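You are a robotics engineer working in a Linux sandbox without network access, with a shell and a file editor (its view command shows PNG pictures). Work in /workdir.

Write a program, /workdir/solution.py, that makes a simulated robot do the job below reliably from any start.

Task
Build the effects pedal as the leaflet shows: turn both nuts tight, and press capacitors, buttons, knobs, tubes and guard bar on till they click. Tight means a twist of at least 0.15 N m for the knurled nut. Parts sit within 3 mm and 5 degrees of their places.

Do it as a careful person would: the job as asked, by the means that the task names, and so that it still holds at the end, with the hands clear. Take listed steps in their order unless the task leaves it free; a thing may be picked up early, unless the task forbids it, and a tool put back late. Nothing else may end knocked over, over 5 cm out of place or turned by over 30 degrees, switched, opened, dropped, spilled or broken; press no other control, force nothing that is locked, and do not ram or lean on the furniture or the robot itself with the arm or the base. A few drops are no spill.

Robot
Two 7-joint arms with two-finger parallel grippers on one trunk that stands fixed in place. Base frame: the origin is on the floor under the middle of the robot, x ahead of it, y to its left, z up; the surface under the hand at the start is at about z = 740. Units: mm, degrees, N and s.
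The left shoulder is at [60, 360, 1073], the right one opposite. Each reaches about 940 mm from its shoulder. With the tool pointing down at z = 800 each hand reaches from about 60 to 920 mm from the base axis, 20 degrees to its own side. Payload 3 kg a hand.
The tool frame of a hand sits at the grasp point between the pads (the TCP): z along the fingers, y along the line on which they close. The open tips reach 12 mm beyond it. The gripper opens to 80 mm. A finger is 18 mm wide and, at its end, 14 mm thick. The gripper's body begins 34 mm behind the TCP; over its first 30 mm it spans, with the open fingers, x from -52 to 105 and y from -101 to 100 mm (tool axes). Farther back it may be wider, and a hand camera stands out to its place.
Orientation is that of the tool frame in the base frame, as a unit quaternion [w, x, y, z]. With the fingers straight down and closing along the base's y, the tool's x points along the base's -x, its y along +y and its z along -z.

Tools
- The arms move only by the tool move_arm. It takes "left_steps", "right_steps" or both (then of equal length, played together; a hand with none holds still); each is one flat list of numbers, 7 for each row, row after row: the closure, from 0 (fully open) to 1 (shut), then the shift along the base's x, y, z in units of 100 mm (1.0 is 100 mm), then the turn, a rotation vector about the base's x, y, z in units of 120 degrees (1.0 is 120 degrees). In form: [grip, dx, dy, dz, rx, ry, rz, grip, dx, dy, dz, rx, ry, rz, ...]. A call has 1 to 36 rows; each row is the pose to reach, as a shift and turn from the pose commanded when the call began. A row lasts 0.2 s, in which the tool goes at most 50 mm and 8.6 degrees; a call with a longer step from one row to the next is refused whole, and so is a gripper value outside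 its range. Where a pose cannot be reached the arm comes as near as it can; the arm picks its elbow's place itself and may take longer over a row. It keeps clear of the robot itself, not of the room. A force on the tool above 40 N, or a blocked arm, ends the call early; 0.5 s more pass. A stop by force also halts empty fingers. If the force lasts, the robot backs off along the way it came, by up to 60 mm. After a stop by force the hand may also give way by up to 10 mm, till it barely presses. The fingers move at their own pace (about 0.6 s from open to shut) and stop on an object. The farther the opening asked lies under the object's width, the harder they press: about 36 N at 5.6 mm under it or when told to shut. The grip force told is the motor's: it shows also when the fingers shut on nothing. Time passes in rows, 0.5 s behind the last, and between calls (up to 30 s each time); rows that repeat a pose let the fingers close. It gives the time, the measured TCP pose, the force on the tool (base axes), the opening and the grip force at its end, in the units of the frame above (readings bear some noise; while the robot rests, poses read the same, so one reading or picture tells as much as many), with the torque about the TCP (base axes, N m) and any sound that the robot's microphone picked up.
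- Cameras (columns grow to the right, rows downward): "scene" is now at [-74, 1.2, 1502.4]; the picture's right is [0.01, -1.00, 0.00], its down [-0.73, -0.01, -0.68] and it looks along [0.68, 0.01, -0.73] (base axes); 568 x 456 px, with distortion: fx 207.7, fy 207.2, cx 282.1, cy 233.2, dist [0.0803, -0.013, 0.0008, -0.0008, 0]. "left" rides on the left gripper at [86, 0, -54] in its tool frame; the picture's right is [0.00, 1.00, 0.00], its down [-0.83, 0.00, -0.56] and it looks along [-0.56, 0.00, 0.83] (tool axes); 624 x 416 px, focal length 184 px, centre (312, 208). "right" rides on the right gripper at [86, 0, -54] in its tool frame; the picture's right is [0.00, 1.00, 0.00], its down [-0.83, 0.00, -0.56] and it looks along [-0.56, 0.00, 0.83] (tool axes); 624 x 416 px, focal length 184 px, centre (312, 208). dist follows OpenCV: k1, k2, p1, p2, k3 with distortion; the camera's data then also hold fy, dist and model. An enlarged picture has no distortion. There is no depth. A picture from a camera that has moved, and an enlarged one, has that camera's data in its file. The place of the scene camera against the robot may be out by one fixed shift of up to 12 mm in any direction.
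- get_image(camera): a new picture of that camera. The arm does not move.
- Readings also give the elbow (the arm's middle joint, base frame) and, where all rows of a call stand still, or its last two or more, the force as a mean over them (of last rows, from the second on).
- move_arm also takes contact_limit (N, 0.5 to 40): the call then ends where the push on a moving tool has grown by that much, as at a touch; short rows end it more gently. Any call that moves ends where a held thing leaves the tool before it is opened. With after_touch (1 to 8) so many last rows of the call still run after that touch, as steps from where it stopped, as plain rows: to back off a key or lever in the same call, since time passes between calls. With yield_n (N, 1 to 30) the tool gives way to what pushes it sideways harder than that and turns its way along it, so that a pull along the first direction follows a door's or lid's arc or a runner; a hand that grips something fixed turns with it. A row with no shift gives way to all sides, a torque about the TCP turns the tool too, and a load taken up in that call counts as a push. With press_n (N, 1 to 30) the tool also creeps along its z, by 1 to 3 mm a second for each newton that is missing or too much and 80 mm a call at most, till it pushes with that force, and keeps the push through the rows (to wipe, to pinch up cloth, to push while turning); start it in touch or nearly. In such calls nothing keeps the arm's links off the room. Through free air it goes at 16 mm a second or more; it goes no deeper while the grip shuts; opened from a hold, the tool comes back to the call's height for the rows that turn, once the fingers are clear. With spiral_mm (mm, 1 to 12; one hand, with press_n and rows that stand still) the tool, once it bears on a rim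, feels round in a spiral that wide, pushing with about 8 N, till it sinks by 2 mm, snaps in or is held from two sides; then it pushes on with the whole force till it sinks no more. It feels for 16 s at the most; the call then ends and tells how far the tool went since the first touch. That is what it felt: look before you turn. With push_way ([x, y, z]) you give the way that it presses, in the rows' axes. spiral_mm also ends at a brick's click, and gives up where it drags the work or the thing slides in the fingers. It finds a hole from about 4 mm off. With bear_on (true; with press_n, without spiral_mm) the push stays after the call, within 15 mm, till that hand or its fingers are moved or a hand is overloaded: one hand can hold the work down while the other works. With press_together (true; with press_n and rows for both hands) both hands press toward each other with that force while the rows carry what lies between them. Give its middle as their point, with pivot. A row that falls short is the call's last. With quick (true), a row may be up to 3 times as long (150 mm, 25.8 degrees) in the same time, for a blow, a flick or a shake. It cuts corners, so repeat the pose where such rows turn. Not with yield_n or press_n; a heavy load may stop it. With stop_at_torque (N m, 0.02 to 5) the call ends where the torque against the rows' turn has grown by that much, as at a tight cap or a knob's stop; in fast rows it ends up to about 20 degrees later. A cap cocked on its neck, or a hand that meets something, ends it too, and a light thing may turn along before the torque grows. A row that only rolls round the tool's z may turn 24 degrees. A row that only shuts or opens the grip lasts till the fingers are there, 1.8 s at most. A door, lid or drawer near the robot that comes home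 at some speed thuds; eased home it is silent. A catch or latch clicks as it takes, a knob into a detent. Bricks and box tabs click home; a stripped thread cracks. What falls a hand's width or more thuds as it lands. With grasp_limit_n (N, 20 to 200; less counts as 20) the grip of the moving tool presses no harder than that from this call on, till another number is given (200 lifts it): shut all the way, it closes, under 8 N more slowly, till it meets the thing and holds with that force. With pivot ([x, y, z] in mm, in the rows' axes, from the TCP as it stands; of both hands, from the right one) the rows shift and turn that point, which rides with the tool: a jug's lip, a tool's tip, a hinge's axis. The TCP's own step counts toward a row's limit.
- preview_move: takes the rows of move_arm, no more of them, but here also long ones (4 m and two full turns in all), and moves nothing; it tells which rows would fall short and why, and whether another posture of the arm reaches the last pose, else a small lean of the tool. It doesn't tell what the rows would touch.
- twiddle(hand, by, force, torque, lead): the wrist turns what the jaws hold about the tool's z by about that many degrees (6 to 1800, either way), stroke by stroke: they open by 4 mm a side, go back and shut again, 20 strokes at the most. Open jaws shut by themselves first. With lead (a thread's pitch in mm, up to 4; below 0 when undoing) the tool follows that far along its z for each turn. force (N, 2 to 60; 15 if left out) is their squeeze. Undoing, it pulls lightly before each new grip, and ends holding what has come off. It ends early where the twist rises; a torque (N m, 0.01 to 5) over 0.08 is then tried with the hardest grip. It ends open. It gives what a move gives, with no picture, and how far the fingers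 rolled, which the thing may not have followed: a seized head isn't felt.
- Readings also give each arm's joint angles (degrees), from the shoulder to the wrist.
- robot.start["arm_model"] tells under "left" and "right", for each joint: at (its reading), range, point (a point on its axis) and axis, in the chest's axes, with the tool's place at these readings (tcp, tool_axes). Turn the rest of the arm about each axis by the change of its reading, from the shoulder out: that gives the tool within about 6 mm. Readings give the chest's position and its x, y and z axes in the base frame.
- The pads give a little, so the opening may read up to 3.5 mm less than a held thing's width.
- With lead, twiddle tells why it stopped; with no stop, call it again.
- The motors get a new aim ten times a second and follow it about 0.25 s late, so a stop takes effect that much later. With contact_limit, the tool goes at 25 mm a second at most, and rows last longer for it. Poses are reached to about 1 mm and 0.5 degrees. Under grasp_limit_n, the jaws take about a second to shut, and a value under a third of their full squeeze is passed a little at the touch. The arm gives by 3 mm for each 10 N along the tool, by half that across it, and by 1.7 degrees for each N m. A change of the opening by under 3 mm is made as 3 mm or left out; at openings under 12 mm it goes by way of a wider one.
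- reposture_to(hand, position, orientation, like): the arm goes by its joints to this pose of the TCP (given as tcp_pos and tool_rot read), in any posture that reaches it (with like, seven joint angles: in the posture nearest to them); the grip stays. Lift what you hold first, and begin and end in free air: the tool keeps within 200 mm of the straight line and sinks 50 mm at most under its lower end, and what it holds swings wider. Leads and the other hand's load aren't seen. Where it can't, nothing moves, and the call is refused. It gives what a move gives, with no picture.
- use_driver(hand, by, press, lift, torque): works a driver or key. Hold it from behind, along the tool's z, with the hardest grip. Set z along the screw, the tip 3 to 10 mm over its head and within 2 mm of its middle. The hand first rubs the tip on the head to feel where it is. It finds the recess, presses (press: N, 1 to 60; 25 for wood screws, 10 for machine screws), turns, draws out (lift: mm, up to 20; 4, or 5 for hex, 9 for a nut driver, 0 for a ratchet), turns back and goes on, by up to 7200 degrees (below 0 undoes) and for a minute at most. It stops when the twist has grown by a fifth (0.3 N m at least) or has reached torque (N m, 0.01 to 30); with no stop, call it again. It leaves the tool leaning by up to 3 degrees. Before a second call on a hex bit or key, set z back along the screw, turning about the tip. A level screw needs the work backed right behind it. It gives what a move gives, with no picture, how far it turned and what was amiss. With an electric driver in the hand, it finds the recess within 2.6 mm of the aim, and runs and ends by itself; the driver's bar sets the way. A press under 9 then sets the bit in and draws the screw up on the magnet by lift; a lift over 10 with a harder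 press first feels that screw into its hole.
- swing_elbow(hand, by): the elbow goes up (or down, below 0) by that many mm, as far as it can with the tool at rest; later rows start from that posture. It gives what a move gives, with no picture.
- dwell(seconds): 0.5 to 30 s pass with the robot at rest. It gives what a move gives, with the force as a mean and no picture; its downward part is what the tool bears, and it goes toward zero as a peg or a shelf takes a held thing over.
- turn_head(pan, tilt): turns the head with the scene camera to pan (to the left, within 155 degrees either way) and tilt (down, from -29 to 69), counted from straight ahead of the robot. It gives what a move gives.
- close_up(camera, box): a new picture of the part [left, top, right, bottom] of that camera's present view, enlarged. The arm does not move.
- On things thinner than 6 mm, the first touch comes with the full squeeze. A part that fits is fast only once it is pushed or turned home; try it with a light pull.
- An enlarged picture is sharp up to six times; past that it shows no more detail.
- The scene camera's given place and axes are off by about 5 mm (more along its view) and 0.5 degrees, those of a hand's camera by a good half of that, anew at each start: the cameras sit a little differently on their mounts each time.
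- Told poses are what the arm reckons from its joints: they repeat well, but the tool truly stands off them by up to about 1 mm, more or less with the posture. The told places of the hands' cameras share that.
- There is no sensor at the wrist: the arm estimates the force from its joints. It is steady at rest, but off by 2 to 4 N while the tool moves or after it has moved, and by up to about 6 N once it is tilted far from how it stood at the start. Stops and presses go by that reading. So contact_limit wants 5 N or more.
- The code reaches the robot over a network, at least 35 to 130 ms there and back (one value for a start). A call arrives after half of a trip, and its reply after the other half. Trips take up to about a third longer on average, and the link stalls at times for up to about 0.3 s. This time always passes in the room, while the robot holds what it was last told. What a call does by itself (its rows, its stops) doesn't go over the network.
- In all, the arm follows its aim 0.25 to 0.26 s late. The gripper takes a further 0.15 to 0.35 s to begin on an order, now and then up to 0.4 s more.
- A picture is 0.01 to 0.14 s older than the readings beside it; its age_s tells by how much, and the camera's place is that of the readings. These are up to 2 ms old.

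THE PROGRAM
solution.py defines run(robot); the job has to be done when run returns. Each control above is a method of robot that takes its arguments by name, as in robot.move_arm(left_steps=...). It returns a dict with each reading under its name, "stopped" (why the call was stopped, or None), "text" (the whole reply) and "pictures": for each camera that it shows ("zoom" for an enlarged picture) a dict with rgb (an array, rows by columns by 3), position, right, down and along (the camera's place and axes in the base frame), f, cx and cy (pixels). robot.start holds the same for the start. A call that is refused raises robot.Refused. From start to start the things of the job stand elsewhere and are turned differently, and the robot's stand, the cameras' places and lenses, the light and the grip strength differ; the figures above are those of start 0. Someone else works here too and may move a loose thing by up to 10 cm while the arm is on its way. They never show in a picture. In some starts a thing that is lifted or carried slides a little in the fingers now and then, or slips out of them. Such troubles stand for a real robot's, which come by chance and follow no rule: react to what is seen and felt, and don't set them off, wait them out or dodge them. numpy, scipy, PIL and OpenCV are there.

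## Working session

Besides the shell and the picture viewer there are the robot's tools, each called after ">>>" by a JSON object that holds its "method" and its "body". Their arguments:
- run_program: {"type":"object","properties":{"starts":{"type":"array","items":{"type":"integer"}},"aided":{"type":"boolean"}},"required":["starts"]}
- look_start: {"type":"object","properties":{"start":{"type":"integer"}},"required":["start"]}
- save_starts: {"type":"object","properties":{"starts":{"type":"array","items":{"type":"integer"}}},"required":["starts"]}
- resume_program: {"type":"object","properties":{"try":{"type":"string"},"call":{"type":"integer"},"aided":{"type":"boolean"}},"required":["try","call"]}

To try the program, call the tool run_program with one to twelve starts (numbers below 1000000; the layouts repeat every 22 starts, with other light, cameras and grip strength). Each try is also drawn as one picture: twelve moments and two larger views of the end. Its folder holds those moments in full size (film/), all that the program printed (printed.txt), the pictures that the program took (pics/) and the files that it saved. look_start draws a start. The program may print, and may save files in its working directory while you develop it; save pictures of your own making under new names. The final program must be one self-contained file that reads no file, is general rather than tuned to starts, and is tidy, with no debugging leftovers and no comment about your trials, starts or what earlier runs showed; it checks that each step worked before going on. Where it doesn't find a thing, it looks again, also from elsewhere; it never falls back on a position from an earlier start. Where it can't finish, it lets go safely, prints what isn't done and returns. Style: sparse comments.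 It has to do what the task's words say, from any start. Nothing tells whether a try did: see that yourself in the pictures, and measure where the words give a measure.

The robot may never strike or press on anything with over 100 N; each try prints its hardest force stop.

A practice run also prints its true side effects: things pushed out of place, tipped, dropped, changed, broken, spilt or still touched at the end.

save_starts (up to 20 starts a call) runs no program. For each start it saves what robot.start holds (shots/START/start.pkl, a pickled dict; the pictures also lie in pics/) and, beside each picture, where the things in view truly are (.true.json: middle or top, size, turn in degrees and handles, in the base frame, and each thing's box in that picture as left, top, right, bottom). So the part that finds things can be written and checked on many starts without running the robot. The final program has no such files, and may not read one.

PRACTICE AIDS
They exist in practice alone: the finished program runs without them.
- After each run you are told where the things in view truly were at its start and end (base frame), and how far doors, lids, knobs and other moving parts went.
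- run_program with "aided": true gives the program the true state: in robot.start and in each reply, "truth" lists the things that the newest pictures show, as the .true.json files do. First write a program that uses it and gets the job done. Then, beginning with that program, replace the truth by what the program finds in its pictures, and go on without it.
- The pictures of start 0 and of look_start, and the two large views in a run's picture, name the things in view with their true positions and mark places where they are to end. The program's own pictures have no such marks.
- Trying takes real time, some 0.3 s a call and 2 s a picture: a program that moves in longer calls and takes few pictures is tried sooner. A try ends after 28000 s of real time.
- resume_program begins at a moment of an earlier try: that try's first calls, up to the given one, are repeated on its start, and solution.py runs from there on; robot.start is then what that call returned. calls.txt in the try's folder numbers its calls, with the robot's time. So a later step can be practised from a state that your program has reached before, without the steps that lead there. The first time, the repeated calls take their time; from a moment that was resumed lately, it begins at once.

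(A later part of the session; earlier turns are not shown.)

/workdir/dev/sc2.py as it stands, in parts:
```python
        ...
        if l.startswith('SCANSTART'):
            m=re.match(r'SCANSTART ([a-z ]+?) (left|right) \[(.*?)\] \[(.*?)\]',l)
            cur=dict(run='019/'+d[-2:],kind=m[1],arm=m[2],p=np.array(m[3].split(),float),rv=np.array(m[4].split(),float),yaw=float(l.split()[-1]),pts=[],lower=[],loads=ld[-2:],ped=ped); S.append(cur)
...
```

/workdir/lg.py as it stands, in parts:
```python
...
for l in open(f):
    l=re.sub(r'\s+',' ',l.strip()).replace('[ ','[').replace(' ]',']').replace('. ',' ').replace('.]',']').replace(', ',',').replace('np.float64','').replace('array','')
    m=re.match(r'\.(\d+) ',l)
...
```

```bash
cd /workdir; for s in 52 44 47 48 51 45; do echo == $s; sed -n '/DONE cover/,$p' runs/031_start$s/log.txt | grep -av "^  \.\|^pedal\|^member\|^stock\|^marks\|^PLAN" | sed -E 's/ +/ /g; s/np.float64//' | cut -c1-150; done
```

```text
== 52
DONE cover TRUE d [ 0.2 0.3 22.2] tilt 0 yaw -90.0 t 134.9
see nut [34] 0.64 [499.9 -79.1 754.2] [-0.7 -2.1 0. -2.2 2.3 0. ] tilt 0.1 TRUE d [ 0.1 1.1 -0.2] tilt 0 yaw -112.0
CARRY nut ('right', 5.4, 34, 44) to [490.1 -15.2 763.6]
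see nut [35] 0.92 [499.1 -77.6 753.8] [-0.7 1.5 -0.4 -0. -0.2 -0. ] tilt 179.9 TRUE d [ 0.9 -0.4 0.2] tilt 0 yaw -112.0
pick nut right short 0.83 [-0.1 -0.2 -0.8 -0.2 -0.3 -0.2]
load 36 nut 0.73 0.81 [ 0.4 0.1 -0.3 0. 0. 0. ] TRUE d [ 0.2 -0.7 -0.8] tilt 75 yaw 137.0
see nut [37] 0.89 [485.9 -15.5 761.2] [-4.7 -0. 0. 0.2 -0.2 -1.8] tilt 89.69 TRUE d [ 0.1 -0.5 -1.2] tilt 90 yaw 133.0
see nut [38] 0.7 [486.2 -15.8 761. ] [ 0.3 -0.3 -0.3 0.2 -0.2 0.5] tilt 89.4 TRUE d [-0.2 -0.2 -1. ] tilt 90 yaw 133.0
pick nut right short 0.25 [-0.4 0. -0.3 0.1 -0.2 -0. ]
load 39 nut 0.89 0.67 [-0.6 0.1 0.2 -0. -0.1 0. ] TRUE d [ 0.4 0.5 -0.6] tilt 135 yaw 163.0
handover 40 0.66 0.89 [ 0.3 -0. 0.2 -0.5 0.1 -0.1] TRUE d [ 0.1 0.5 -0.8] tilt 135 yaw 163.0
load 42 nut 0.62 0.66 [ 0.1 -0.3 -0.1 -0. -0.1 -0. ] TRUE d [-0.1 1. -0.4] tilt 180 yaw 172.0
load 43 nut 0.68 0.66 [-0.3 0.2 0.1 -0. 0.2 -0. ] TRUE d [ 0.1 1.2 -0.1] tilt 180 yaw 172.0
lower nut [ 0.1 -1. 0.1] False aim [ 0.2 -0.6]
load 45 nut 0.65 0.66 [-0.1 0.2 0. 0. 0.2 -0. ] TRUE d [ 0.8 1. -0.5] tilt 180 yaw 112.0
TROUBLE the nut was upside down
see nut [46] 0.6 [490.3 -15. 754.2] [ 0.4 0.5 -0.1 -0. 0.1 -0. ] tilt 0.16 TRUE d [ 0.7 1. -0.2] tilt 180 yaw 112.0
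CARRY nut ('right', 5.3, 34, 44) to [490.1 -15.2 763.6]
see nut [47] 0.65 [489.7 -13.8 753.7] [-0.6 1.2 -0.5 0. -0. 0. ] tilt 179.82 TRUE d [ 1.3 -0.2 0.3] tilt 180 yaw 112.0
pick nut right short 0.56 [-0.2 -0.2 -0.6 -0.3 -0.1 0.4]
load 48 nut 0.59 0.81 [ 0.6 0. -0.7 0. -0.1 0. ] TRUE d [-0.1 -0.1 -0.7] tilt 105 yaw -26.0
see nut [49] 0.72 [486. -15.4 761.2] [-4.4 -0.4 -0. 0.2 -0.2 -1.3] tilt 89.69 TRUE d [ 0. 0.4 -1.2] tilt 90 yaw -45.0
see nut [50] 0.58 [486.3 -14.8 761.1] [ 0.4 0.5 -0.1 0.5 -0.5 0.6] tilt 89.01 TRUE d [-0.3 -0.2 -1.1] tilt 90 yaw -45.0
pick nut right short -0.3 [ 0.1 -0. 0.3 -0.2 0.2 -0.1]
load 51 nut 0.52 0.69 [ 0. 0.2 -0.2 -0. 0. 0. ] TRUE d [ 0.1 0.6 -1.1] tilt 46 yaw -59.0
handover 52 0.97 0.89 [ 0.4 -0.3 -0.1 -0.7 -0.3 0.3] TRUE d [-0.6 0.8 -0.8] tilt 46 yaw -59.0
load 54 nut 0.9 0.66 [-0.1 0. -0.4 -0.1 -0.1 0. ] TRUE d [-0.5 0.8 -1. ] tilt 1 yaw -53.0
load 55 nut 0.89 0.66 [ 0.1 0. -0. -0. 0. -0. ] TRUE d [-0.7 0.7 -0.4] tilt 1 yaw -53.0
lower nut [ 0.1 -0.4 5.9] False aim [ 0.2 -0.6]
WOULD TIGHTEN [0. 0. 9.5]
NOT DONE nut TRUE d [-0. 1.3 5.8] tilt 0 yaw -53.0 t 352.3
WOULD TIGHTEN [-0.4 -0.2 1.1]
NOT DONE nut TRUE d [-0.1 1.4 5.9] tilt 0 yaw -53.0 t 361.9
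WOULD TIGHTEN [ 0.3 -0. 1.3]
NOT DONE nut TRUE d [-0. 1.5 5.8] tilt 0 yaw -53.0 t 371.4
WOULD TIGHTEN [ 0.3 -0.4 1.1]
DONE nut TRUE d [0.1 1.4 5.7] tilt 0 yaw -53.0 t 384.5
== 44
DONE cover TRUE d [ 1.1 -0.3 22.9] tilt 0 yaw -90.0 t 100.6
see nut [30] 0.9 [ 477.3 -331.4 753.7] [ 1.2 0.3 0.1 -0.6 0.4 -0. ] tilt 0.08 TRUE d [-0.3 -0.6 0.3] tilt 0 yaw -31.0
CARRY nut ('right', 5.3, 34, 44) to [539.3 34.8 763. ]
see nut [31] 0.95 [ 476.2 -331.6 753.3] [-1.1 -0.2 -0.3 0.2 0.1 0. ] tilt 179.75 TRUE d [ 0.8 -0.4 0.7] tilt 0 yaw -31.0
pick nut right short 0.86 [-0.3 -0.4 -0.9 -0. 0.3 0.3]
load 32 nut 0.76 0.75 [-0.5 0. -0.6 -0. 0.1 -0. ] TRUE d [ 0.3 0.1 -0.4] tilt 75 yaw -121.0
see nut [33] 0.77 [536.4 32.2 760.6] [-2.6 -2.8 -0. 0. -0.1 -2.8] tilt 89.86 TRUE d [ 0.6 2.8 -0.6] tilt 90 yaw -89.0
see nut [34] 0.72 [536.3 35.7 760.3] [-0.1 3.5 -0.3 -0. -0.3 3.3] tilt 89.58 TRUE d [ 0.7 -0.7 -0.3] tilt 90 yaw -89.0
pick nut left short 0.24 [-0.2 -0.2 -0.2 -0. 0. 0. ]
load 35 nut 0.93 0.68 [-0.6 0.1 0.1 0. -0.1 0. ] TRUE d [ 1. 1. -0.1] tilt 135 yaw -121.0
handover 36 0.64 0.89 [ 0.7 0.6 -0.2 0.2 -0. -0. ] TRUE d [ 0.3 0.4 -1. ] tilt 135 yaw -121.0
load 38 nut 0.63 0.66 [ 0.1 -0. -0.4 0. 0.2 -0. ] TRUE d [-0.2 -0.4 -0.7] tilt 180 yaw -128.0
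load 39 nut 0.63 0.66 [-0. 0. 0. 0. 0. -0.] TRUE d [ 0.1 -0.7 -0.2] tilt 180 yaw -127.0
lower nut [0.3 0.4 0.5] False aim [0.2 0.6]
load 41 nut 0.63 0.68 [-0. 0.4 0. 0. -0. 0. ] TRUE d [ 0.8 0.4 -0.1] tilt 180 yaw -67.0
TROUBLE the nut was upside down
see nut [42] 0.56 [539.8 34.1 753.7] [ 0.5 -0.2 -0.5 0.6 0.4 0. ] tilt 0.3 TRUE d [ 0.2 -0.1 0.3] tilt 180 yaw -67.0
CARRY nut ('right', 5.2, 34, 44) to [539.3 34.8 763. ]
see nut [43] 0.66 [539.6 34.4 753.4] [-0.2 0.3 -0.3 -0. 0.3 0. ] tilt 179.53 TRUE d [ 0.4 -0.4 0.6] tilt 180 yaw -67.0
pick nut right short 0.9 [-0.1 -0.4 -0.9 -0.1 -0.1 0.1]
load 44 nut 0.67 0.79 [ 0.5 0.4 -0.6 -0. 0.1 -0. ] TRUE d [ 0.4 -0.2 -0.6] tilt 106 yaw 124.0
see nut [45] 0.81 [535.3 33.8 760.6] [-3.4 -0.8 -0. -0. -0.1 -0.9] tilt 89.88 TRUE d [ 0.7 1.2 -0.6] tilt 90 yaw 90.0
see nut [46] 0.64 [535.5 34.9 760.5] [ 0.2 1.1 -0.1 -0. -0.5 1.3] tilt 89.36 TRUE d [ 0.5 0.1 -0.5] tilt 90 yaw 90.0
pick nut left short -0.44 [ 0. -0.3 0.4 -0. -0.4 -0. ]
load 47 nut 0.49 0.68 [-0.1 0.1 0.1 0. 0. -0. ] TRUE d [ 0.2 0.3 -0.9] tilt 45 yaw -59.0
handover 48 0.98 0.89 [ 0.1 -0.2 -0.3 0.3 0. 0. ] TRUE d [ 0.2 0.3 -0.6] tilt 45 yaw -59.0
load 50 nut 0.94 0.66 [-0.1 -0. -0.2 0. 0.2 -0. ] TRUE d [ 0.1 0.1 -0.5] tilt 1 yaw -82.0
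load 51 nut 0.92 0.66 [ 0.1 0. -0. 0. 0.1 -0. ] TRUE d [ 0.2 0. -0.2] tilt 1 yaw -82.0
lower nut [ 0.5 0.6 11.9] False aim [0.2 0.6]
lower nut [-0.2 1.7 12. ] False aim [-0.4 1. ]
lower nut [-0.7 0.1 6.5] False aim [-0.4 0.2]
WOULD TIGHTEN [ 0. 0. 10.6]
NOT DONE nut TRUE d [-0.4 0.2 6.4] tilt 0 yaw -82.0 t 323.1
TROUBLE no hand gets at the nut
TROUBLE no hand gets at the nut
TROUBLE no hand gets at the nut
TROUBLE no hand gets at the nut
TROUBLE no hand gets at the nut
== 47
DONE cover TRUE d [-0.2 -0.1 22. ] tilt 0 yaw -90.0 t 100.5
see nut [30] 0.62 [472.2 -3.8 754.5] [ 0.7 1.4 0.3 -1. 0.5 -0. ] tilt 0.24 TRUE d [-0.2 0.8 -0.5] tilt 0 yaw 162.0
CARRY nut ('right', 5.3, 34, 44) to [489.8 -59.7 763.7]
see nut [31] 0.86 [470.9 -2. 753.9] [-1.3 1.7 -0.6 0.1 -0.2 0. ] tilt 179.8 TRUE d [ 1.1 -1. 0.1] tilt 0 yaw 162.0
pick nut right short 0.22 [-0.2 -0.4 -0.2 0.1 -0. 0.4]
load 32 nut 0.79 0.75 [ 0.1 -0.1 -0. 0. 0.1 0. ] TRUE d [ 0.2 0.4 -1. ] tilt 75 yaw 107.0
see nut [33] 0.87 [488.4 -62.3 761.3] [-1.3 -2.9 -0. 0.3 -0.3 0.8] tilt 89.6 TRUE d [-0.4 0.3 -1.3] tilt 90 yaw 135.0
see nut [34] 0.79 [488.4 -62.2 761.2] [ 0. 0. -0.1 0.3 -0.3 0.2] tilt 89.24 TRUE d [-0.4 0.2 -1.2] tilt 90 yaw 135.0
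pick nut right short 0.22 [ 0.2 -0.4 -0.2 -0. 0.2 -0.2]
load 35 nut 0.87 0.67 [-0.5 -0.1 0.4 0. -0.1 0. ] TRUE d [-0.6 0.5 -0.9] tilt 134 yaw -121.0
handover 36 0.66 0.89 [-0.2 -0.4 -0.1 -0.3 0.2 -0.2] TRUE d [-0.4 1. -0.8] tilt 134 yaw -121.0
load 38 nut 0.67 0.66 [-0.1 -0.1 -0.3 0. 0.1 -0. ] TRUE d [-0. 1.6 -0.9] tilt 179 yaw -97.0
TROUBLE the nut slipped out of the left hand
see nut [56] 0.15 [ 714.2 -224.8 762.4] [11.1 1.8 1.1 1.2 -6.3 1.2] tilt 82.72 TRUE d [-20.2 235.8 -8.4] tilt 0 yaw -173.0
TROUBLE the nut is not where it was seen
see nut [75] 0.59 [578.9 56.9 802.3] [-0.8 -0.3 0.3 0.3 0.3 0. ] tilt 0.18 TRUE d [ 0.1 0.1 -0.3] tilt 180 yaw -97.0
see nut [76] 0.64 [579.1 55.9 802.4] [ 0.2 -1. 0.2 -0.5 -0.8 -0. ] tilt 1.04 TRUE d [-0.1 1.1 -0.4] tilt 180 yaw -97.0
pick nut left short 0.06 [-0. 0.4 -0.1 0.1 -0.3 -0.2]
load 78 nut 0.62 0.68 [-0.6 -0.3 -0.2 -0. -0. 0. ] TRUE d [-0.4 1.7 -0.7] tilt 179 yaw -97.0
load 79 nut 0.62 0.68 [-0.4 -0.1 0.2 -0. 0.1 -0. ] TRUE d [-0.1 2. -0.2] tilt 179 yaw -97.0
lower nut [ 0.3 -1.3 -0.1] False aim [ 0.2 -0.6]
load 81 nut 0.67 0.66 [-0.7 0.2 0.3 0. 0.3 -0. ] TRUE d [-0. 2.7 0.1] tilt 179 yaw -113.0
TROUBLE the nut was upside down
see nut [82] 0.82 [694.2 10.4 754.4] [ 0.8 -1.8 0.2 0.5 -0.1 0. ] tilt 0.03 TRUE d [-0.2 0.6 -0.4] tilt 0 yaw -173.0
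see nut [83] 0.62 [693.3 10.9 754.5] [-0.9 0.5 0. 0.3 -0.3 0. ] tilt 0.45 TRUE d [ 0.7 0.1 -0.5] tilt 0 yaw -173.0
pick nut left short -0.07 [ 0. 0.4 0.1 -0.2 0. -0.2]
load 85 nut 0.92 0.71 [-0. -0.1 -0.5 -0.1 0.1 -0. ] TRUE d [-0.6 1.8 -0.8] tilt 0 yaw -68.0
load 86 nut 0.85 0.71 [ 0.1 0. -0.1 -0.1 0.1 -0. ] TRUE d [-0.5 1. -1. ] tilt 0 yaw -68.0
lower nut [ 0.1 -0.9 6.3] False aim [ 0.2 -0.6]
WOULD TIGHTEN [0. 0. 6.9]
DONE nut TRUE d [0.1 0.4 5.4] tilt 0 yaw -68.0 t 382.8
== 48
DONE cover TRUE d [ 0.3 0.6 22. ] tilt 0 yaw -90.0 t 84.7
see nut [22] 0.7 [ 605. -235.6 754.5] [ 1.3 0.3 0.2 -0.1 -1.4 0. ] tilt 0.23 TRUE d [-0. -0.4 -0.5] tilt 0 yaw -30.0
CARRY nut ('right', 8.4, 34, 0) to [489.8 5. 754.6]
see nut [23] 0.51 [ 605.3 -235.8 754.5] [ 0.3 -0.2 -0. 0. 0.2 -0. ] tilt 179.59 TRUE d [-0.3 -0.2 -0.5] tilt 0 yaw -30.0
pick nut right short -0.08 [ 0.4 0.1 0.1 0.1 -0. -0.3]
load 24 nut 0.97 0.71 [-0.2 0.1 -0.2 -0. 0. -0. ] TRUE d [ 0.3 0.2 -1. ] tilt 0 yaw 74.0
see nut [25] 0.7 [490.3 4.5 754.5] [ 0.4 -0.8 -0.3 -0.1 -0.3 0. ] tilt 0.11 TRUE d [-0.3 0.5 -0.5] tilt 0 yaw 74.0
CARRY nut ('right', 5.3, 34, 44) to [489.8 5. 763.9]
see nut [26] 0.86 [490.1 5.2 754.2] [-0.2 0.7 -0.3 -0.1 0.1 -0. ] tilt 179.86 TRUE d [-0.1 -0.2 -0.2] tilt 0 yaw 74.0
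pick nut right short 0.48 [-0.2 0. -0.5 -0.1 0. -0.3]
load 27 nut 0.73 0.69 [0.1 0. 0.1 0. 0.2 0. ] TRUE d [-0.3 0. -0.6] tilt 75 yaw -83.0
see nut [28] 0.66 [486. 4.7 761.6] [-3.9 -0.5 0. -0. 0.2 -2.4] tilt 90.16 TRUE d [ 1. 1.3 -1.6] tilt 90 yaw -90.0
see nut [29] 0.81 [487.3 5.6 761. ] [ 1.3 0.9 -0.5 -0. -0.6 2.1] tilt 89.55 TRUE d [-0.3 0.4 -1. ] tilt 90 yaw -90.0
pick nut left short -0.26 [-0.4 -0.1 0.3 -0. 0.2 -0. ]
load 30 nut 0.88 0.7 [-0.3 0.1 -0.1 -0. -0. -0. ] TRUE d [-0.6 -0.5 -0.6] tilt 134 yaw 164.0
handover 31 0.65 0.89 [-0.6 -0.7 -0.5 0.3 0.1 0.1] TRUE d [ 0. 0.1 -0.1] tilt 134 yaw 164.0
load 33 nut 0.6 0.66 [-0.3 0.1 -0.3 -0. 0.2 0. ] TRUE d [-0.6 -0.8 -0.4] tilt 179 yaw 141.0
load 34 nut 0.61 0.68 [-0.1 0. 0.1 -0. 0. 0. ] TRUE d [ 0.4 -1. -0.1] tilt 180 yaw 142.0
lower nut [ 0.3 1. -0.2] False aim [0.2 0.6]
load 36 nut 0.64 0.66 [-0. -0.2 -0. 0. 0.2 -0. ] TRUE d [ 0.1 -0.6 -0.3] tilt 180 yaw -158.0
TROUBLE the nut was upside down
see nut [37] 0.62 [490.1 3.4 754.6] [ 0.9 -0.8 0.4 0.5 -0.1 -0. ] tilt 0.36 TRUE d [-0.1 0.6 -0.6] tilt 180 yaw -158.0
CARRY nut ('right', 5.3, 34, 44) to [489.8 5. 763.9]
see nut [38] 0.57 [489.9 4.2 754.1] [-0.2 0.8 -0.5 -0.1 -0.1 -0. ] tilt 179.79 TRUE d [ 0.1 -0.2 -0.1] tilt 180 yaw -158.0
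pick nut right short 0.23 [ 0.7 -0.6 -0.2 0.2 -0. 0.1]
load 39 nut 0.65 0.78 [-0.1 0.4 -0.2 -0. -0. -0. ] TRUE d [-0.4 -0.7 -0.9] tilt 105 yaw 84.0
see nut [40] 0.64 [486.1 3. 761.6] [-4.2 -2.4 0. 0. -0. -3.2] tilt 89.97 TRUE d [ 0.9 2. -1.6] tilt 90 yaw 90.0
see nut [41] 0.6 [487.2 5.1 761.2] [ 1. 2.1 -0.4 -0. -0.9 2.7] tilt 89.08 TRUE d [-0.2 -0.1 -1.2] tilt 90 yaw 90.0
pick nut left short 0.86 [ 0.3 0. -0.9 0.2 -0.1 -0. ]
load 42 nut 0.52 0.69 [ 0.1 0.2 -0.3 -0. -0. -0. ] TRUE d [-0.1 -1.1 -1.2] tilt 46 yaw 16.0
handover 43 0.97 0.89 [ 0.2 -0.3 -0.4 0.5 0.3 0.3] TRUE d [-0.2 -0.5 -0.6] tilt 46 yaw 16.0
load 45 nut 0.86 0.66 [-0. 0.1 -0.1 -0. 0. -0. ] TRUE d [ 0.1 0.1 -0.1] tilt 1 yaw 6.0
load 46 nut 0.91 0.66 [ 0.1 0. -0. -0. 0.1 -0. ] TRUE d [ 0.4 -0.5 -0.8] tilt 1 yaw 6.0
lower nut [0.2 0.8 6.1] False aim [0.2 0.6]
WOULD TIGHTEN [ 0. 0. 10.3]
DONE nut TRUE d [-0.2 0.7 5.8] tilt 0 yaw 6.0 t 326.0
== 51
DONE cover TRUE d [ 0.3 0.1 21.8] tilt 0 yaw -90.0 t 91.6
see nut [22] 0.63 [ 595.9 -202.4 754.6] [ 1.8 -1.3 0. -0.7 -0.3 -0. ] tilt 0.17 TRUE d [ 0.1 -0.6 -0.6] tilt 0 yaw 37.0
CARRY nut ('right', 8.0, 34, 0) to [539.6 -64.6 754.6]
see nut [23] 0.45 [ 596.1 -202.4 754.8] [ 0.2 0. 0.2 0.5 -0.1 0. ] tilt 179.35 TRUE d [-0.1 -0.6 -0.8] tilt 0 yaw 37.0
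pick nut right short 0.08 [-0.2 -0.2 -0.1 -0.2 0. 0.1]
load 24 nut 0.91 0.66 [-0.8 0. 0.2 -0.1 0.5 0. ] TRUE d [-0.3 -0.4 -0.2] tilt 1 yaw 23.0
see nut [25] 0.69 [538.8 -65.1 754.6] [-0.5 -0.6 -0.1 -0.2 -0.2 0. ] tilt 0.13 TRUE d [ 0.2 0.1 -0.6] tilt 0 yaw 23.0
CARRY nut ('left', 5.4, 34, 44) to [509.6 55.4 764. ]
see nut [26] 0.88 [538. -66.1 754. ] [-0.8 -1. -0.6 -0. -0.1 0. ] tilt 179.96 TRUE d [ 1. 1.1 -0. ] tilt 0 yaw 23.0
pick nut left short 0.58 [ 0. 0.3 -0.6 0.2 -0.4 -0.4]
load 27 nut 0.78 0.89 [ 0. 0. -0.3 0. 0. 0. ] TRUE d [-0.6 -0.2 -0.6] tilt 75 yaw 105.0
see nut [28] 0.84 [505.2 55.6 761.6] [-4. 0.4 -0. -0.2 -0.2 1.6] tilt 89.76 TRUE d [-0.2 -0.6 -1.6] tilt 90 yaw 47.0
see nut [29] 0.81 [505.2 55.3 761.4] [ 0. -0.3 -0.2 -0.3 -0.3 -0.2] tilt 89.3 TRUE d [-0.2 -0.3 -1.4] tilt 90 yaw 47.0
pick nut left short -0.39 [ 0.4 0.7 0.4 -0.1 -0.2 0.3]
load 30 nut 0.91 0.67 [-0.4 0. 0. -0. -0.1 -0. ] TRUE d [ 0.3 -0.5 -1.3] tilt 135 yaw -59.0
handover 31 0.65 0.88 [-0.2 -0.6 -0.5 0.4 0.3 0.3] TRUE d [ 0.5 0.1 -0.8] tilt 135 yaw -59.0
load 33 nut 0.59 0.68 [-0. 0.1 0.2 0. 0.2 -0. ] TRUE d [ 0.1 -0.9 -1. ] tilt 180 yaw -82.0
load 34 nut 0.68 0.66 [-0.2 0. 0.2 -0. 0. 0. ] TRUE d [ 0.1 -1. -0.4] tilt 179 yaw -82.0
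lower nut [ 0.2 1.1 -0. ] False aim [0.2 0.6]
load 36 nut 0.62 0.66 [-0.2 -0.1 0.1 0. 0.1 -0. ] TRUE d [-0.4 -1.2 -0. ] tilt 180 yaw -112.0
TROUBLE the nut was upside down
see nut [37] 0.59 [537.9 -65.4 754.7] [-1.2 -0.6 0.5 0.4 -0.5 -0. ] tilt 0.42 TRUE d [ 0.1 -0.6 -0.7] tilt 180 yaw -112.0
CARRY nut ('left', 5.5, 34, 44) to [509.6 55.4 764. ]
see nut [38] 0.68 [537.5 -66.1 754. ] [-0.4 -0.7 -0.7 0.1 0. 0. ] tilt 179.54 TRUE d [ 0.5 0.1 -0. ] tilt 180 yaw -112.0
pick nut left short 0.97 [-0.3 -0.3 -1. -0.2 0.2 -0.1]
load 39 nut 0.57 0.89 [ 0.8 0.3 -0.2 -0. -0.1 -0. ] TRUE d [ 0.5 -0.7 -0.6] tilt 104 yaw 27.0
see nut [40] 0.7 [505. 55.4 761.6] [-4.4 -0.5 -0. -0.4 -0.4 -0.3] tilt 89.38 TRUE d [ 0. -0.4 -1.6] tilt 90 yaw 45.0
see nut [41] 0.69 [505.3 55. 761.3] [ 0.3 -0.4 -0.3 -0.2 -0.2 0. ] tilt 89.07 TRUE d [-0.3 0. -1.3] tilt 90 yaw 45.0
pick nut left short 0.34 [-0.2 0.7 -0.3 0.2 -0.1 0.2]
load 42 nut 0.52 0.69 [-0.1 -0.1 0.1 0. 0. -0. ] TRUE d [-0.1 -1. -0.7] tilt 46 yaw 59.0
handover 43 0.97 0.89 [-0.4 -0.7 -0.7 0.5 0.3 0.3] TRUE d [ 0.2 -0.4 -1. ] tilt 46 yaw 59.0
load 45 nut 0.87 0.66 [-0.2 0.1 -0.5 0. 0. 0. ] TRUE d [-0.2 -1.4 -0.9] tilt 1 yaw 53.0
load 46 nut 0.93 0.66 [-0.1 0. 0. -0. 0.1 0. ] TRUE d [ 0.1 -1.2 -0.2] tilt 0 yaw 53.0
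lower nut [0.1 1.3 6.2] False aim [0.2 0.6]
WOULD TIGHTEN [ 0. 0. 10.]
DONE nut TRUE d [1.2 0.7 5.7] tilt 0 yaw 52.0 t 326.6
== 45
DONE cover TRUE d [ 0.2 -0.2 22.2] tilt 0 yaw -90.0 t 84.1
see nut [22] 0.57 [ 478.1 -160.4 754.9] [0.8 0.2 0.1 1.7 1.9 0. ] tilt 0.0 TRUE d [-1.1 -0.6 -0.9] tilt 0 yaw 165.0
CARRY nut ('right', 5.3, 34, 44) to [549.9 -89.5 764.3]
see nut [23] 0.85 [ 477.2 -159.7 754.5] [-0.9 0.7 -0.4 -0.1 0.1 -0. ] tilt 179.87 TRUE d [-0.2 -1.3 -0.5] tilt 0 yaw 165.0
pick nut right short 0.7 [ 0.2 -0.2 -0.7 0.2 -0. 0.2]
load 24 nut 0.84 0.89 [ 0.1 -0. 0.2 0. -0. 0. ] TRUE d [-2. -0.3 -1.3] tilt 75 yaw 120.0
see nut [25] 0.84 [543.3 -89.7 761.9] [-6.2 -0.1 -0. 0.2 -0.2 -0.2] tilt 89.73 TRUE d [-1.3 0.7 -1.9] tilt 90 yaw 135.0
see nut [26] 0.74 [543.1 -89.3 761.7] [-0.1 0.5 -0.2 0.3 -0.3 0.5] tilt 89.36 TRUE d [-1.1 0.3 -1.7] tilt 90 yaw 135.0
pick nut right short 0.02 [-0. -0.9 -0. 0.2 0.1 -0.1]
load 27 nut 0.92 0.67 [-0.5 -0. 0.1 0. -0.1 -0. ] TRUE d [-0.3 0.9 -1.1] tilt 134 yaw -164.0
handover 28 0.64 0.88 [-0.8 1.2 -0.3 -0.5 -0.2 0.2] TRUE d [ 0.5 -0.2 -0.8] tilt 135 yaw -164.0
load 30 nut 0.68 0.66 [-0.5 -0. 0.1 -0. 0.3 -0. ] TRUE d [-0. 0.7 -0.9] tilt 180 yaw -143.0
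load 31 nut 0.65 0.66 [-0.1 0. 0.1 -0. 0.1 0. ] TRUE d [-0.5 0.5 -0.2] tilt 180 yaw -142.0
lower nut [-0.3 -1.2 -0. ] False aim [ 0.2 -0.6]
load 33 nut 0.62 0.66 [ 0. -0. -0.1 -0. -0. 0. ] TRUE d [-1.1 -0.4 -0.2] tilt 180 yaw -67.0
TROUBLE the nut was upside down
see nut [34] 0.62 [488.3 0.6 755. ] [-1.5 0.4 0.5 -0.2 -0.4 0. ] tilt 0.47 TRUE d [ 0.7 -0.6 -1. ] tilt 180 yaw -68.0
CARRY nut ('right', 5.3, 34, 44) to [549.9 -89.5 764.3]
see nut [35] 0.64 [488.7 0.7 754.5] [ 0.4 0.1 -0.5 0. 0.1 -0. ] tilt 179.63 TRUE d [ 0.3 -0.7 -0.5] tilt 180 yaw -68.0
pick nut right short 0.67 [-0.5 -0.1 -0.7 -0.2 0.1 0.2]
load 36 nut 0.64 0.89 [ 0.5 -0.4 -0.3 0. -0.1 0. ] TRUE d [-2.3 0.8 -1.4] tilt 105 yaw 155.0
see nut [37] 0.73 [544.3 -89.2 761.9] [-5.1 0.1 -0. 0.4 -0.4 -0.5] tilt 89.49 TRUE d [-1.3 0.2 -1.9] tilt 90 yaw 135.0
see nut [38] 0.57 [544.6 -88.5 761.7] [ 0.4 0.7 -0.2 0.3 -0.3 0.5] tilt 89.09 TRUE d [-1.6 -0.5 -1.7] tilt 90 yaw 135.0
pick nut right short -0.17 [ 0.4 0.3 0.2 -0.2 -0.2 -0.3]
load 39 nut 0.5 0.69 [ 0.2 0.1 0.2 -0. 0. 0. ] TRUE d [ 0.1 1.1 -1.1] tilt 46 yaw 120.0
handover 40 0.94 0.92 [-0.4 0.9 -0.3 -0.7 -0. 0. ] TRUE d [ 0.4 0.3 -1.2] tilt 46 yaw 120.0
load 42 nut 0.92 0.66 [-0.2 -0. -0.3 0. 0.2 -0. ] TRUE d [-0.4 1. -0.3] tilt 0 yaw 127.0
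load 43 nut 0.87 0.66 [ 0. -0. -0. 0. 0.1 -0. ] TRUE d [-0.5 1. -0.7] tilt 0 yaw 127.0
lower nut [ 0.3 -0.8 5.7] False aim [ 0.2 -0.6]
WOULD TIGHTEN [ 0. 0. 10.1]
DONE nut TRUE d [ 0.2 -0.7 5.3] tilt 0 yaw 128.0 t 287.8
```

```bash
cd /workdir; grep -an -B6 -A3 "40 N" runs/031_start44/log.txt | sed -E 's/ +/ /g' | cut -c1-230; for s in 5 10 36 40 44 45 46 47 48 50 51; do grep -ac "40 N" runs/029_start$s/log.txt; done | tr '\n' ' '
```

```text
63- .70 move r [475.8, -331.7, 804.6] F [-0.4, -2.3, 2.8] w 34.0 j [33, 16, -19, 148, -85, 36, -23] 
64- .71 move r [476.0, -331.9, 780.0] F [-0.1, -0.9, 2.5] w 34.0 j [33, 21, -19, 145, -88, 35, -19] 
65- .72 move r [476.1, -331.2, 777.6] F [0.3, -1.4, 2.3] w 34.0 j [33, 22, -19, 145, -88, 34, -19] 
66- .73 move r [476.2, -332.2, 775.4] F [0.0, -1.4, 2.2] w 34.0 j [33, 22, -19, 145, -88, 35, -18] 
67- .74 move r [476.4, -331.3, 763.7] F [-2.2, -4.0, 5.5] w 33.7 j [33, 25, -18, 144, -89, 34, -16] {'contact_limit': 7}
68-pick nut right short 0.86 [-0.3 -0.4 -0.9 -0. 0.3 0.3]
69: .75 move r [475.7, -331.0, 764.0] F [-0.6, -2.9, 2.3] w 21.5 j [33, 24, -18, 144, -89, 34, -16] stopped in row 1 (right hand): the force on the tool passed its limit at 40 N (the readings are from after the stop); the commande
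70- .76 move r [476.0, -331.7, 773.6] F [-1.6, -2.8, 1.5] w 21.5 j [33, 22, -19, 145, -89, 35, -18] 
71- .77 move r [475.8, -331.6, 805.0] F [-0.6, -0.5, 0.8] w 21.5 j [33, 16, -19, 148, -85, 37, -23] 
72- .78 move r [529.5, 34.8, 809.2] F [1.4, 0.1, 1.1] w 21.5 j [54, 33, -16, 119, -66, 12, 105] 
0 0 0 0 0 0 0 0 0 0 0 
```

```bash
cd /workdir; grep -al "^BUG" runs/*/log.txt | tr '\n' ' '; echo; grep -ah "^TROUBLE" runs/02[0-9]*/log.txt | sed -E 's/(left|right) //; s/[0-9]+ mm/N mm/' | cut -c1-90 | sort | uniq -c | sort -rn | head -40; cat build.py
```

```text
     33 TROUBLE the arm did not get to its place
     14 TROUBLE there is no way to take the guard bar
     14 TROUBLE the guard bar is not where it was seen
      7 TROUBLE the hand met something on its way
      6 TROUBLE the nut is not where it was seen
      5 TROUBLE the guard bar slipped out of the hand
      5 TROUBLE the guard bar seems to have moved
      4 TROUBLE the nut slipped out of the hand
      4 TROUBLE the nut seems to have moved
      4 TROUBLE the guard bar does not sit in its place
      3 TROUBLE the pedal is not where it was
      3 TROUBLE the nut does not sit in its place
      2 TROUBLE the tube does not sit in its place
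      2 TROUBLE the tube does not go into its place
      2 TROUBLE the transformer is not where it was seen
      2 TROUBLE the teal knob slipped out of the hand
      2 TROUBLE the fingers shut at N mm on the guard bar
      2 TROUBLE the cover slipped out of the hand
      2 TROUBLE the circuit board slipped out of the hand
      2 TROUBLE the capacitor slipped out of the hand
      1 TROUBLE the yellow knob slipped out of the hand
      1 TROUBLE the tube slipped out of the hand
      1 TROUBLE the tube seems to have moved
      1 TROUBLE the tube is not where it was seen
      1 TROUBLE the teal knob is not where it was seen
      1 TROUBLE the guard bar does not go into its place
      1 TROUBLE the fingers met something beside the guard bar
      1 TROUBLE the fingers met something beside the cover
      1 TROUBLE the cream knob slipped out of the hand
      1 TROUBLE the cover seems to have moved
      1 TROUBLE the cover is not where it was seen
      1 TROUBLE the circuit board does not sit in its place
      1 TROUBLE the button slipped out of the hand
      1 TROUBLE the button is not where it was seen
import sys,glob,re
final='--final' in sys.argv
extra=[a for a in sys.argv[1:] if a.endswith('.py')]
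out=''
for f in sorted(glob.glob('/workdir/src/*.py')):
    if final and 'dev' in f: continue
    out+=open(f).read()
for f in extra: out+='\n'+open(f).read()
if final: out=''.join(l for l in out.splitlines(True) if '#DEV' not in l)
else: out+="\nDEV['live']=True\n"
compile(out,'solution.py','exec')
open('/workdir/solution.py','w').write(out); print(len(out.splitlines()),'lines')
```

```bash
cd /workdir; cat src/10_geometry.py src/20_edges.py
```

```text
from collections import Counter
from copy import copy
from functools import cache, cached_property

import cv2
import numpy as np
from scipy.spatial.transform import Rotation

X, Y, Z = np.eye(3)


def vec(*v):
    return np.array(v, float)


def norm(v):
    return float(np.linalg.norm(v))


def unit(v):
    return v / (np.linalg.norm(v, axis=-1, keepdims=True) + 1e-12)


def grid(*axes):
    return np.stack(np.meshgrid(*axes, indexing="ij"), -1).reshape(-1, len(axes)).astype(float)


def ramp(v, lo, hi):
    return np.clip((v - lo) / (hi - lo), 0, 1)


def spin(rotvec):
    return cv2.Rodrigues(np.radians(np.asarray(rotvec, float)))[0]


def turn(axis, degrees):
    return spin(unit(axis) * degrees)


def rotvec(R):
    return Rotation.from_matrix(R).as_rotvec(degrees=True)


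def angle(a, b):
    return float(np.degrees(np.arccos(np.clip(unit(a) @ unit(b), -1, 1))))


def swing(a, b):
    """The smallest rotation that takes direction a to direction b."""
    axis = np.cross(a, b)
    if norm(axis) < 1e-9:
        axis = np.cross(a, X if abs(a[0]) < 0.9 * norm(a) else Y)
    return turn(axis, angle(a, b))


def heading(degrees):
    return vec(np.cos(np.radians(degrees)), np.sin(np.radians(degrees)), 0)


def bearing(v):
    return float(np.degrees(np.arctan2(v[1], v[0])))


def wrap(degrees, period=360):
    return (degrees + period / 2) % period - period / 2


class Pose:
    def __init__(self, p=(0, 0, 0), R=None):
        self.p = np.array(p, float)
        self.R = np.eye(3) if R is None else np.array(R, float)

    def __matmul__(self, other):
        if isinstance(other, Pose):
            return Pose(self.p + self.R @ other.p, self.R @ other.R)
        return np.asarray(other, float) @ self.R.T + self.p

    @property
    def inv(self):
        return Pose(-self.R.T @ self.p, self.R.T)

    @property
    def axis(self):
        return self.R[:, 2]

    def shifted(self, d):
        return Pose(self.p + d, self.R)

    def nudged(self, d):
        return Pose(self.p + d[:3], spin(d[3:6]) @ self.R)

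    def toward(self, other, share):
        return self.nudged(share * self.gap(other))

    def gap(self, other):
        return np.r_[other.p - self.p, rotvec(other.R @ self.R.T)]


class Box:
    def __init__(self, x, y, z):
        self.lo, self.hi = np.sort(np.array([x, y, z], float)).T

    @cached_property
    def points(self):
        P = grid(*(np.linspace(a, b, int((b - a) / 12) + 2) for a, b in zip(self.lo, self.hi)))
        return P[self.distance(P) > -0.01]

    def span(self, eye, rays, inset):
        rays = np.where(abs(rays) < 1e-9, 1e-9, rays)
        a, b = (self.lo + inset - eye) / rays, (self.hi - inset - eye) / rays
        return np.minimum(a, b).max(-1), np.maximum(a, b).min(-1)

    def distance(self, P):
        d = np.maximum(self.lo - P, P - self.hi)
        return np.linalg.norm(np.maximum(d, 0), axis=-1) + np.minimum(d.max(-1), 0)


class Post:
    """An upright cylinder."""

    def __init__(self, r, z, at=(0, 0)):
        self.r, self.z, self.at = r, z, np.array(at, float)

    @cached_property
    def points(self):
        levels = np.linspace(*self.z, int((self.z[1] - self.z[0]) / 12) + 2)
        return vec(*[vec(*self.at, z) + self.r * heading(a) for z in levels for a in range(0, 360, 45)])

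    def span(self, eye, rays, inset):
        e, d = eye[:2] - self.at, rays[..., :2]
        a, b = (d * d).sum(-1) + 1e-12, d @ e
        disc = b * b - a * (e @ e - (self.r - inset) ** 2)
        root = np.sqrt(np.maximum(disc, 0))
        dz = np.where(abs(rays[..., 2]) < 1e-9, 1e-9, rays[..., 2])
        lo, hi = (self.z[0] + inset - eye[2]) / dz, (self.z[1] - inset - eye[2]) / dz
        near = np.maximum((-b - root) / a, np.minimum(lo, hi))
        far = np.minimum((-b + root) / a, np.maximum(lo, hi))
        return near, np.where(disc > 0, far, -np.inf)

    def distance(self, P):
        radial = np.linalg.norm(P[..., :2] - self.at, axis=-1) - self.r
        axial = np.maximum(self.z[0] - P[..., 2], P[..., 2] - self.z[1])
        outside = np.hypot(np.maximum(radial, 0), np.maximum(axial, 0))
        return outside + np.minimum(np.maximum(radial, axial), 0)


class Placed:
    def __init__(self, solid, pose):
        self.solid, self.pose = solid, pose

    @property
    def points(self):
        return self.pose @ self.solid.points

    def span(self, eye, rays, inset):
        return self.solid.span(self.pose.inv @ eye, rays @ self.pose.R, inset)

    def distance(self, P):
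        return self.solid.distance(self.pose.inv @ P)


def hidden(P, eye, solids, inset):
    out = np.zeros(P.shape[:-1], bool)
    for solid in solids:
        near, far = solid.span(eye, P - eye, inset)
        out |= (near < far) & (near < 1) & (far > 0)
    return out


# ---------------------------------------------------------------- pictures and edge models

# How the colour inside an edge differs from that outside it; ANY takes every contrast.
ANY, LIGHT, DARK = vec(0, 0, 0), unit(vec(1, 1, 1)), unit(vec(-1, -1, -1))
RED, GREEN, BLUE = unit(vec(2, -1, -1)), unit(vec(-1, 1.6, -0.6)), unit(vec(-1, 0, 1))
YELLOW, TEAL = unit(vec(1, 1, -2)), unit(vec(-2, 1, 1))


def like(tint, red, blue, width):
    return np.exp(-((tint[..., 0] - red) ** 2 + (tint[..., 1] - blue) ** 2) / width ** 2)


class Picture:
    def __init__(self, data, mount, tool, blinds):
        self.rgb = np.asarray(data["rgb"], np.float32)
        self.height, self.width = self.rgb.shape[:2]
        self.f, self.centre = float(data["f"]), vec(data["cx"], data["cy"]) - 0.5
        self.mount, self.tool, self.blinds = mount, tool, blinds
        self.soft = cv2.GaussianBlur(self.rgb, (0, 0), 0.8)

    @property
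    def camera(self):
        return self.tool @ self.mount.pose

    def project(self, P):
        v = self.camera.inv @ P
        return self.centre + self.f * v[..., :2] / np.maximum(v[..., 2:], 1.0)

    def shows(self, P, border=3):
        uv, eye = self.project(P), self.camera.p
        ok = (uv > border).all(-1) & (uv < vec(self.width, self.height) - 1 - border).all(-1)
        for pose, solids in self.blinds:
            ok &= ~hidden(pose.inv @ P, pose.inv @ eye, solids, -0.7)
        return ok

    def sample(self, uv, image=None):
        image = self.soft if image is None else image
        flat = np.asarray(uv, np.float32).reshape(-1, 2)
        grid = np.concatenate([flat, np.zeros((-len(flat) % 256 + 256, 2), np.float32)]).reshape(-1, 256, 2)
        out = cv2.remap(image, grid, None, cv2.INTER_LINEAR, borderMode=cv2.BORDER_REPLICATE)
        return out.reshape(-1, *image.shape[2:])[:len(flat)].reshape(uv.shape[:-1] + image.shape[2:])

    def colour(self, P):
        return self.sample(self.project(P))

    def light(self, P):
        return np.log(self.colour(P).mean(-1) + 4)

    @cached_property
    def tints(self):
        """Red and blue against green, and brightness against the surroundings, as logarithms."""
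        logs = np.log(self.soft + 4)
        grey = cv2.resize(self.soft.mean(2), None, fx=0.25, fy=0.25, interpolation=cv2.INTER_AREA)
        around = cv2.resize(cv2.medianBlur(grey.astype(np.uint8), 31), (self.width, self.height))
        return np.dstack([logs[..., 0] - logs[..., 1], logs[..., 2] - logs[..., 1],
                          np.log((self.soft.mean(2) + 4) / (around + np.float32(4)))])

    def tint(self, P):
        return self.sample(self.project(P), self.tints) - self.mount.cast

    @cached_property
    def greyness(self):
        """An image that is bright where this one is a neutral grey, in the light as in the shade."""
        grey = like(self.tints - self.mount.cast, 0.13, -0.125, 0.12).astype(np.float32)
        return np.dstack([200 + 100 * cv2.medianBlur(grey, 5)] * 3)

    def scale(self, p):
        """Pixels for each mm at p."""
        return self.f / max((self.camera.inv @ p)[2], 20.0)


class Mount:
    """Where a camera sits on its hand, and the tint in which it shows the mat."""

    def __init__(self, pose):
        self.pose, self.cast = pose, np.zeros(3)


def edge(P, along, outward, tone):
    return np.stack(np.broadcast_arrays(P, along, outward, tone), 1)


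def moved(edges, pose):
    return np.concatenate([(pose @ edges[:, 0])[:, None], edges[:, 1:3] @ pose.R.T, edges[:, 3:]], 1)


def line(a, b, outward, tone, step=2.5):
    a, b = np.asarray(a, float), np.asarray(b, float)
    n = max(2, int(norm(b - a) / step))
    return edge(a + np.outer((np.arange(n) + 0.5) / n, b - a), unit(b - a), outward, tone)


def rim(r, z, tone, at=(0, 0), n=24):
    t = (np.arange(n) + 0.5) * 2 * np.pi / n
    out = np.stack([np.cos(t), np.sin(t), 0 * t], 1)
    return edge(vec(*at, z) + r * out, np.cross(Z, out), out, tone)


def arc(r, z, eye, outward, tone):
    """The part of a rim that faces the eye."""
    e = rim(r, z, tone, n=32)
    e = e[e[:, 2] @ unit(eye * vec(1, 1, 0)) > 0.25]
    e[:, 2] = outward
    return e


def frame(x, y, z, tone, step=2.5, skip=1.0):
    sides = [line((v, y[0] + skip, z), (v, y[1] - skip, z), s * X, tone, step) for v, s in zip(x, (-1, 1))]
    sides += [line((x[0] + skip, v, z), (x[1] - skip, v, z), s * Y, tone, step) for v, s in zip(y, (-1, 1))]
    return np.concatenate(sides)


def limbs(post, eye, tone, step=1.5):
    """The two straight edges of a cylinder's silhouette."""
    d = eye[:2] - post.at
    if norm(d) < 1.2 * post.r:
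        return np.zeros((0, 4, 3))
    half = np.degrees(np.arccos(post.r / norm(d)))
    sides = [heading(bearing(d) + s * half) for s in (-1, 1)]
    return np.concatenate([line(vec(*post.at, post.z[0]) + post.r * n, vec(*post.at, post.z[1]) + post.r * n,
                                n, tone, step) for n in sides])


def post_outline(post, eye, tone, n=32):
    parts = [limbs(post, eye, tone)]
    for z, sign in zip(post.z, (-1, 1)):
        e = rim(post.r, z, tone, post.at, n)
        e = e[(((eye - e[:, 0]) * e[:, 2]).sum(1) > 0) != (sign * (eye[2] - z) > 0)]
        e[:, 2] += sign * Z
        parts.append(e)
    return np.concatenate(parts)


def box_outline(box, eye, tone, step=2.5, inner=None):
    parts, ends = [], (box.lo, box.hi)
    for k in range(3):
        i, j = (k + 1) % 3, (k + 2) % 3
        for si in (0, 1):
            for sj in (0, 1):
                a, b, out = box.lo.copy(), box.hi.copy(), np.zeros(3)
                a[i] = b[i] = ends[si][i]
                a[j] = b[j] = ends[sj][j]
                a[k], b[k], out[i], out[j] = a[k] + 1, b[k] - 1, 2 * si - 1, 2 * sj - 1
                facing = int(out[i] * (eye[i] - a[i]) > 0) + int(out[j] * (eye[j] - a[j]) > 0)
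                if facing == 1 or (facing == 2 and inner is not None):
                    parts.append(line(a, b, out, tone if facing == 1 else inner, step))
    return np.concatenate(parts)


class Model:
    """A part: solids that take up room, and the edges that it shows to an eye. Those of chrome show in its greyness."""

    def __init__(self, solids, edges, glass=False, chrome=False):
        self.solids, self.edges, self.chrome = solids, edges, chrome
        self.opaque = [] if glass else solids

    @cached_property
    def untoned(self):
        """The same shape, for backgrounds of any colour."""
        return Model(self.opaque, lambda eye: [e * vec(1, 1, 1, 0)[:, None] for e in self.edges(eye)])


class Trace:
    """The visible edges of a model at a pose in one picture."""

    def __init__(self, picture, model, pose):
        eye = pose.inv @ picture.camera.p
        e = np.concatenate(model.edges(eye))
        e = e[~hidden(e[:, 0], eye, model.opaque, 0.35)]
        self.expected = len(e)
        e = e[picture.shows(pose @ e[:, 0])]
        self.picture, self.P, self.tone = picture, e[:, 0], e[:, 3]
        self.image = picture.greyness if model.chrome else picture.soft
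        self.uv = picture.project(pose @ self.P)
        self.along = unit(picture.project(pose @ (self.P + 0.1 * e[:, 1])) - self.uv)
        normal = self.along[:, ::-1] * vec(1, -1)
        outward = picture.project(pose @ (self.P + 0.1 * e[:, 2])) - self.uv
        self.normal = normal * np.where((normal * outward).sum(1) < 0, -1, 1)[:, None]

    def contrast(self, reach):
        """The wanted contrast, and the plain one, at each pixel along each edge's normal."""
        s = np.arange(-reach - 3, reach + 4)
        uv = self.uv[:, None] + s[:, None] * self.normal[:, None]
        v = sum(self.picture.sample(uv + k * self.along[:, None], self.image) for k in (-1.5, 0, 1.5)) / 3
        step = v[:, 2:-4] - v[:, 4:-2]
        ratio = step / ((v[:, :-6] + v[:, 6:]) / 2 + 14)
        free = ~self.tone.any(1)
        wanted = np.where(free[:, None], np.linalg.norm(ratio, axis=2), (ratio * self.tone[:, None]).sum(2))
        return wanted, np.linalg.norm(step, axis=2)

    def match(self, reach, least=0.04):
        wanted, plain = self.contrast(reach + 2)
        s, rows = np.arange(-reach - 2, reach + 3), np.arange(len(wanted))
        merit = np.sqrt(np.maximum(wanted, 0)) * np.exp(-0.35 * (s / reach) ** 2)
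        peak = (wanted[:, 2:-2] >= wanted[:, 1:-3]) & (wanted[:, 2:-2] >= wanted[:, 3:-1])
        k = 2 + np.argmax(merit[:, 2:-2] * peak, 1)
        self.weight = np.clip(wanted[rows, k] / least - 1, 0, 1) * peak[rows, k - 2]
        k = k + np.argmax([plain[rows, k + d] for d in (-1, 0, 1)], 0) - 1
        a, b, c = (plain[rows, k + d] for d in (-1, 0, 1))
        offset = s[k] + np.clip(0.5 * (a - c) / np.minimum(a - 2 * b + c, -1e-6), -0.7, 0.7)
        self.found = self.uv + offset[:, None] * self.normal
        return self

    def misses(self, pose):
        return ((self.picture.project(pose @ self.P) - self.found) * self.normal).sum(1)


def solve(misses, weight, spread, start, width):
    """Robust least squares; spread is how far each unknown may stray from zero."""
    x = np.array(start, float)
    r = misses(x)
    J = np.stack([(misses(x + 0.01 * d) - r) / 0.01 for d in np.eye(len(x))], 1)
    step, prior = np.zeros(len(x)), 1 / np.asarray(spread, float) ** 2
    for k in range(8):
        w = weight / (1 + ((r + J @ step) / (width * max(1, 3 - k / 2))) ** 2) ** 2 / 4
        step = -np.linalg.solve(J.T @ (J * w[:, None]) + np.diag(prior), J.T @ (w * r) + prior * x)
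    return x + step


class Fit:
    """A model's pose, drawn onto the edges in some pictures. Quality is the share of edges found.
    A held model's pose is in the tool's frame, and turns about the pads."""

    def __init__(self, model, pose, pictures, spread, reaches=(3, 1.5, 0.8, 0.5), held=False):
        def nudged(x):
            return Pose().nudged(x) @ pose if held else pose.nudged(x)

        def placed(x, picture):
            return picture.tool @ nudged(x) if held else nudged(x)

        def misses(x):
            return np.concatenate([t.misses(placed(x, t.picture)) for t in traces])

        x, self.quality, self.seen = np.zeros(6), 0.0, 0.0
        for reach in reaches:
            traces = [Trace(p, model, placed(x, p)) for p in pictures]
            expected = max(t.expected for t in traces)
            traces = [t for t in traces if len(t.P) > 3]
            if not traces:
                break
            pixels = [max(2, round(reach * t.picture.scale(placed(x, t.picture).p))) for t in traces]
            weight = np.concatenate([t.match(n).weight for t, n in zip(traces, pixels)])
            x = solve(misses, weight, spread, x, max(1.0, np.mean(pixels) / 3))
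            slack = np.concatenate([[max(1.5, 0.3 * n / reach)] * len(t.P) for t, n in zip(traces, pixels)])
            self.quality = float(np.mean(weight / (1 + (misses(x) / slack) ** 4)))
            self.seen = len(weight) / expected
        self.pose = nudged(x)


def level_shifts(radius, step):
    steps = step * np.arange(-int(radius / step), int(radius / step) + 1)
    shifts = grid(steps, steps, [0])
    return shifts[np.linalg.norm(shifts, axis=1) <= radius + 0.1]


def sweep(model, poses, pictures, shifts, step):
    """The poses, each under the shift at which its edges show most clearly; the clearest first."""
    found = []
    for pose in poses:
        total, count, least = np.zeros(len(shifts)), 0, 1
        for picture in pictures:
            trace = Trace(picture, model, pose)
            stride = 1 + trace.expected // 120
            keep = slice(None, None, stride)
            P, tone = pose @ trace.P[keep], trace.tone[keep]
            count, least = count + len(P), max(least, 0.6 * trace.expected / stride)
            if len(P):
                uv = picture.project(P + shifts[:, None])
                across = max(1.2, 0.7 * step * picture.scale(pose.p)) * trace.normal[keep]
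                inside, outside = picture.sample(uv - across, trace.image), picture.sample(uv + across, trace.image)
                ratio = (inside - outside) / ((inside + outside) / 2 + 14)
                wanted = np.where(tone.any(1), (ratio * tone).sum(2), 0.7 * np.linalg.norm(ratio, axis=2))
                total += np.tanh(np.maximum(wanted, -0.03) / 0.25).sum(1)
        found.append((total.max() / max(count, least), pose.shifted(shifts[total.argmax()])))
    return [pose for _, pose in sorted(found, key=lambda f: -f[0])]
```

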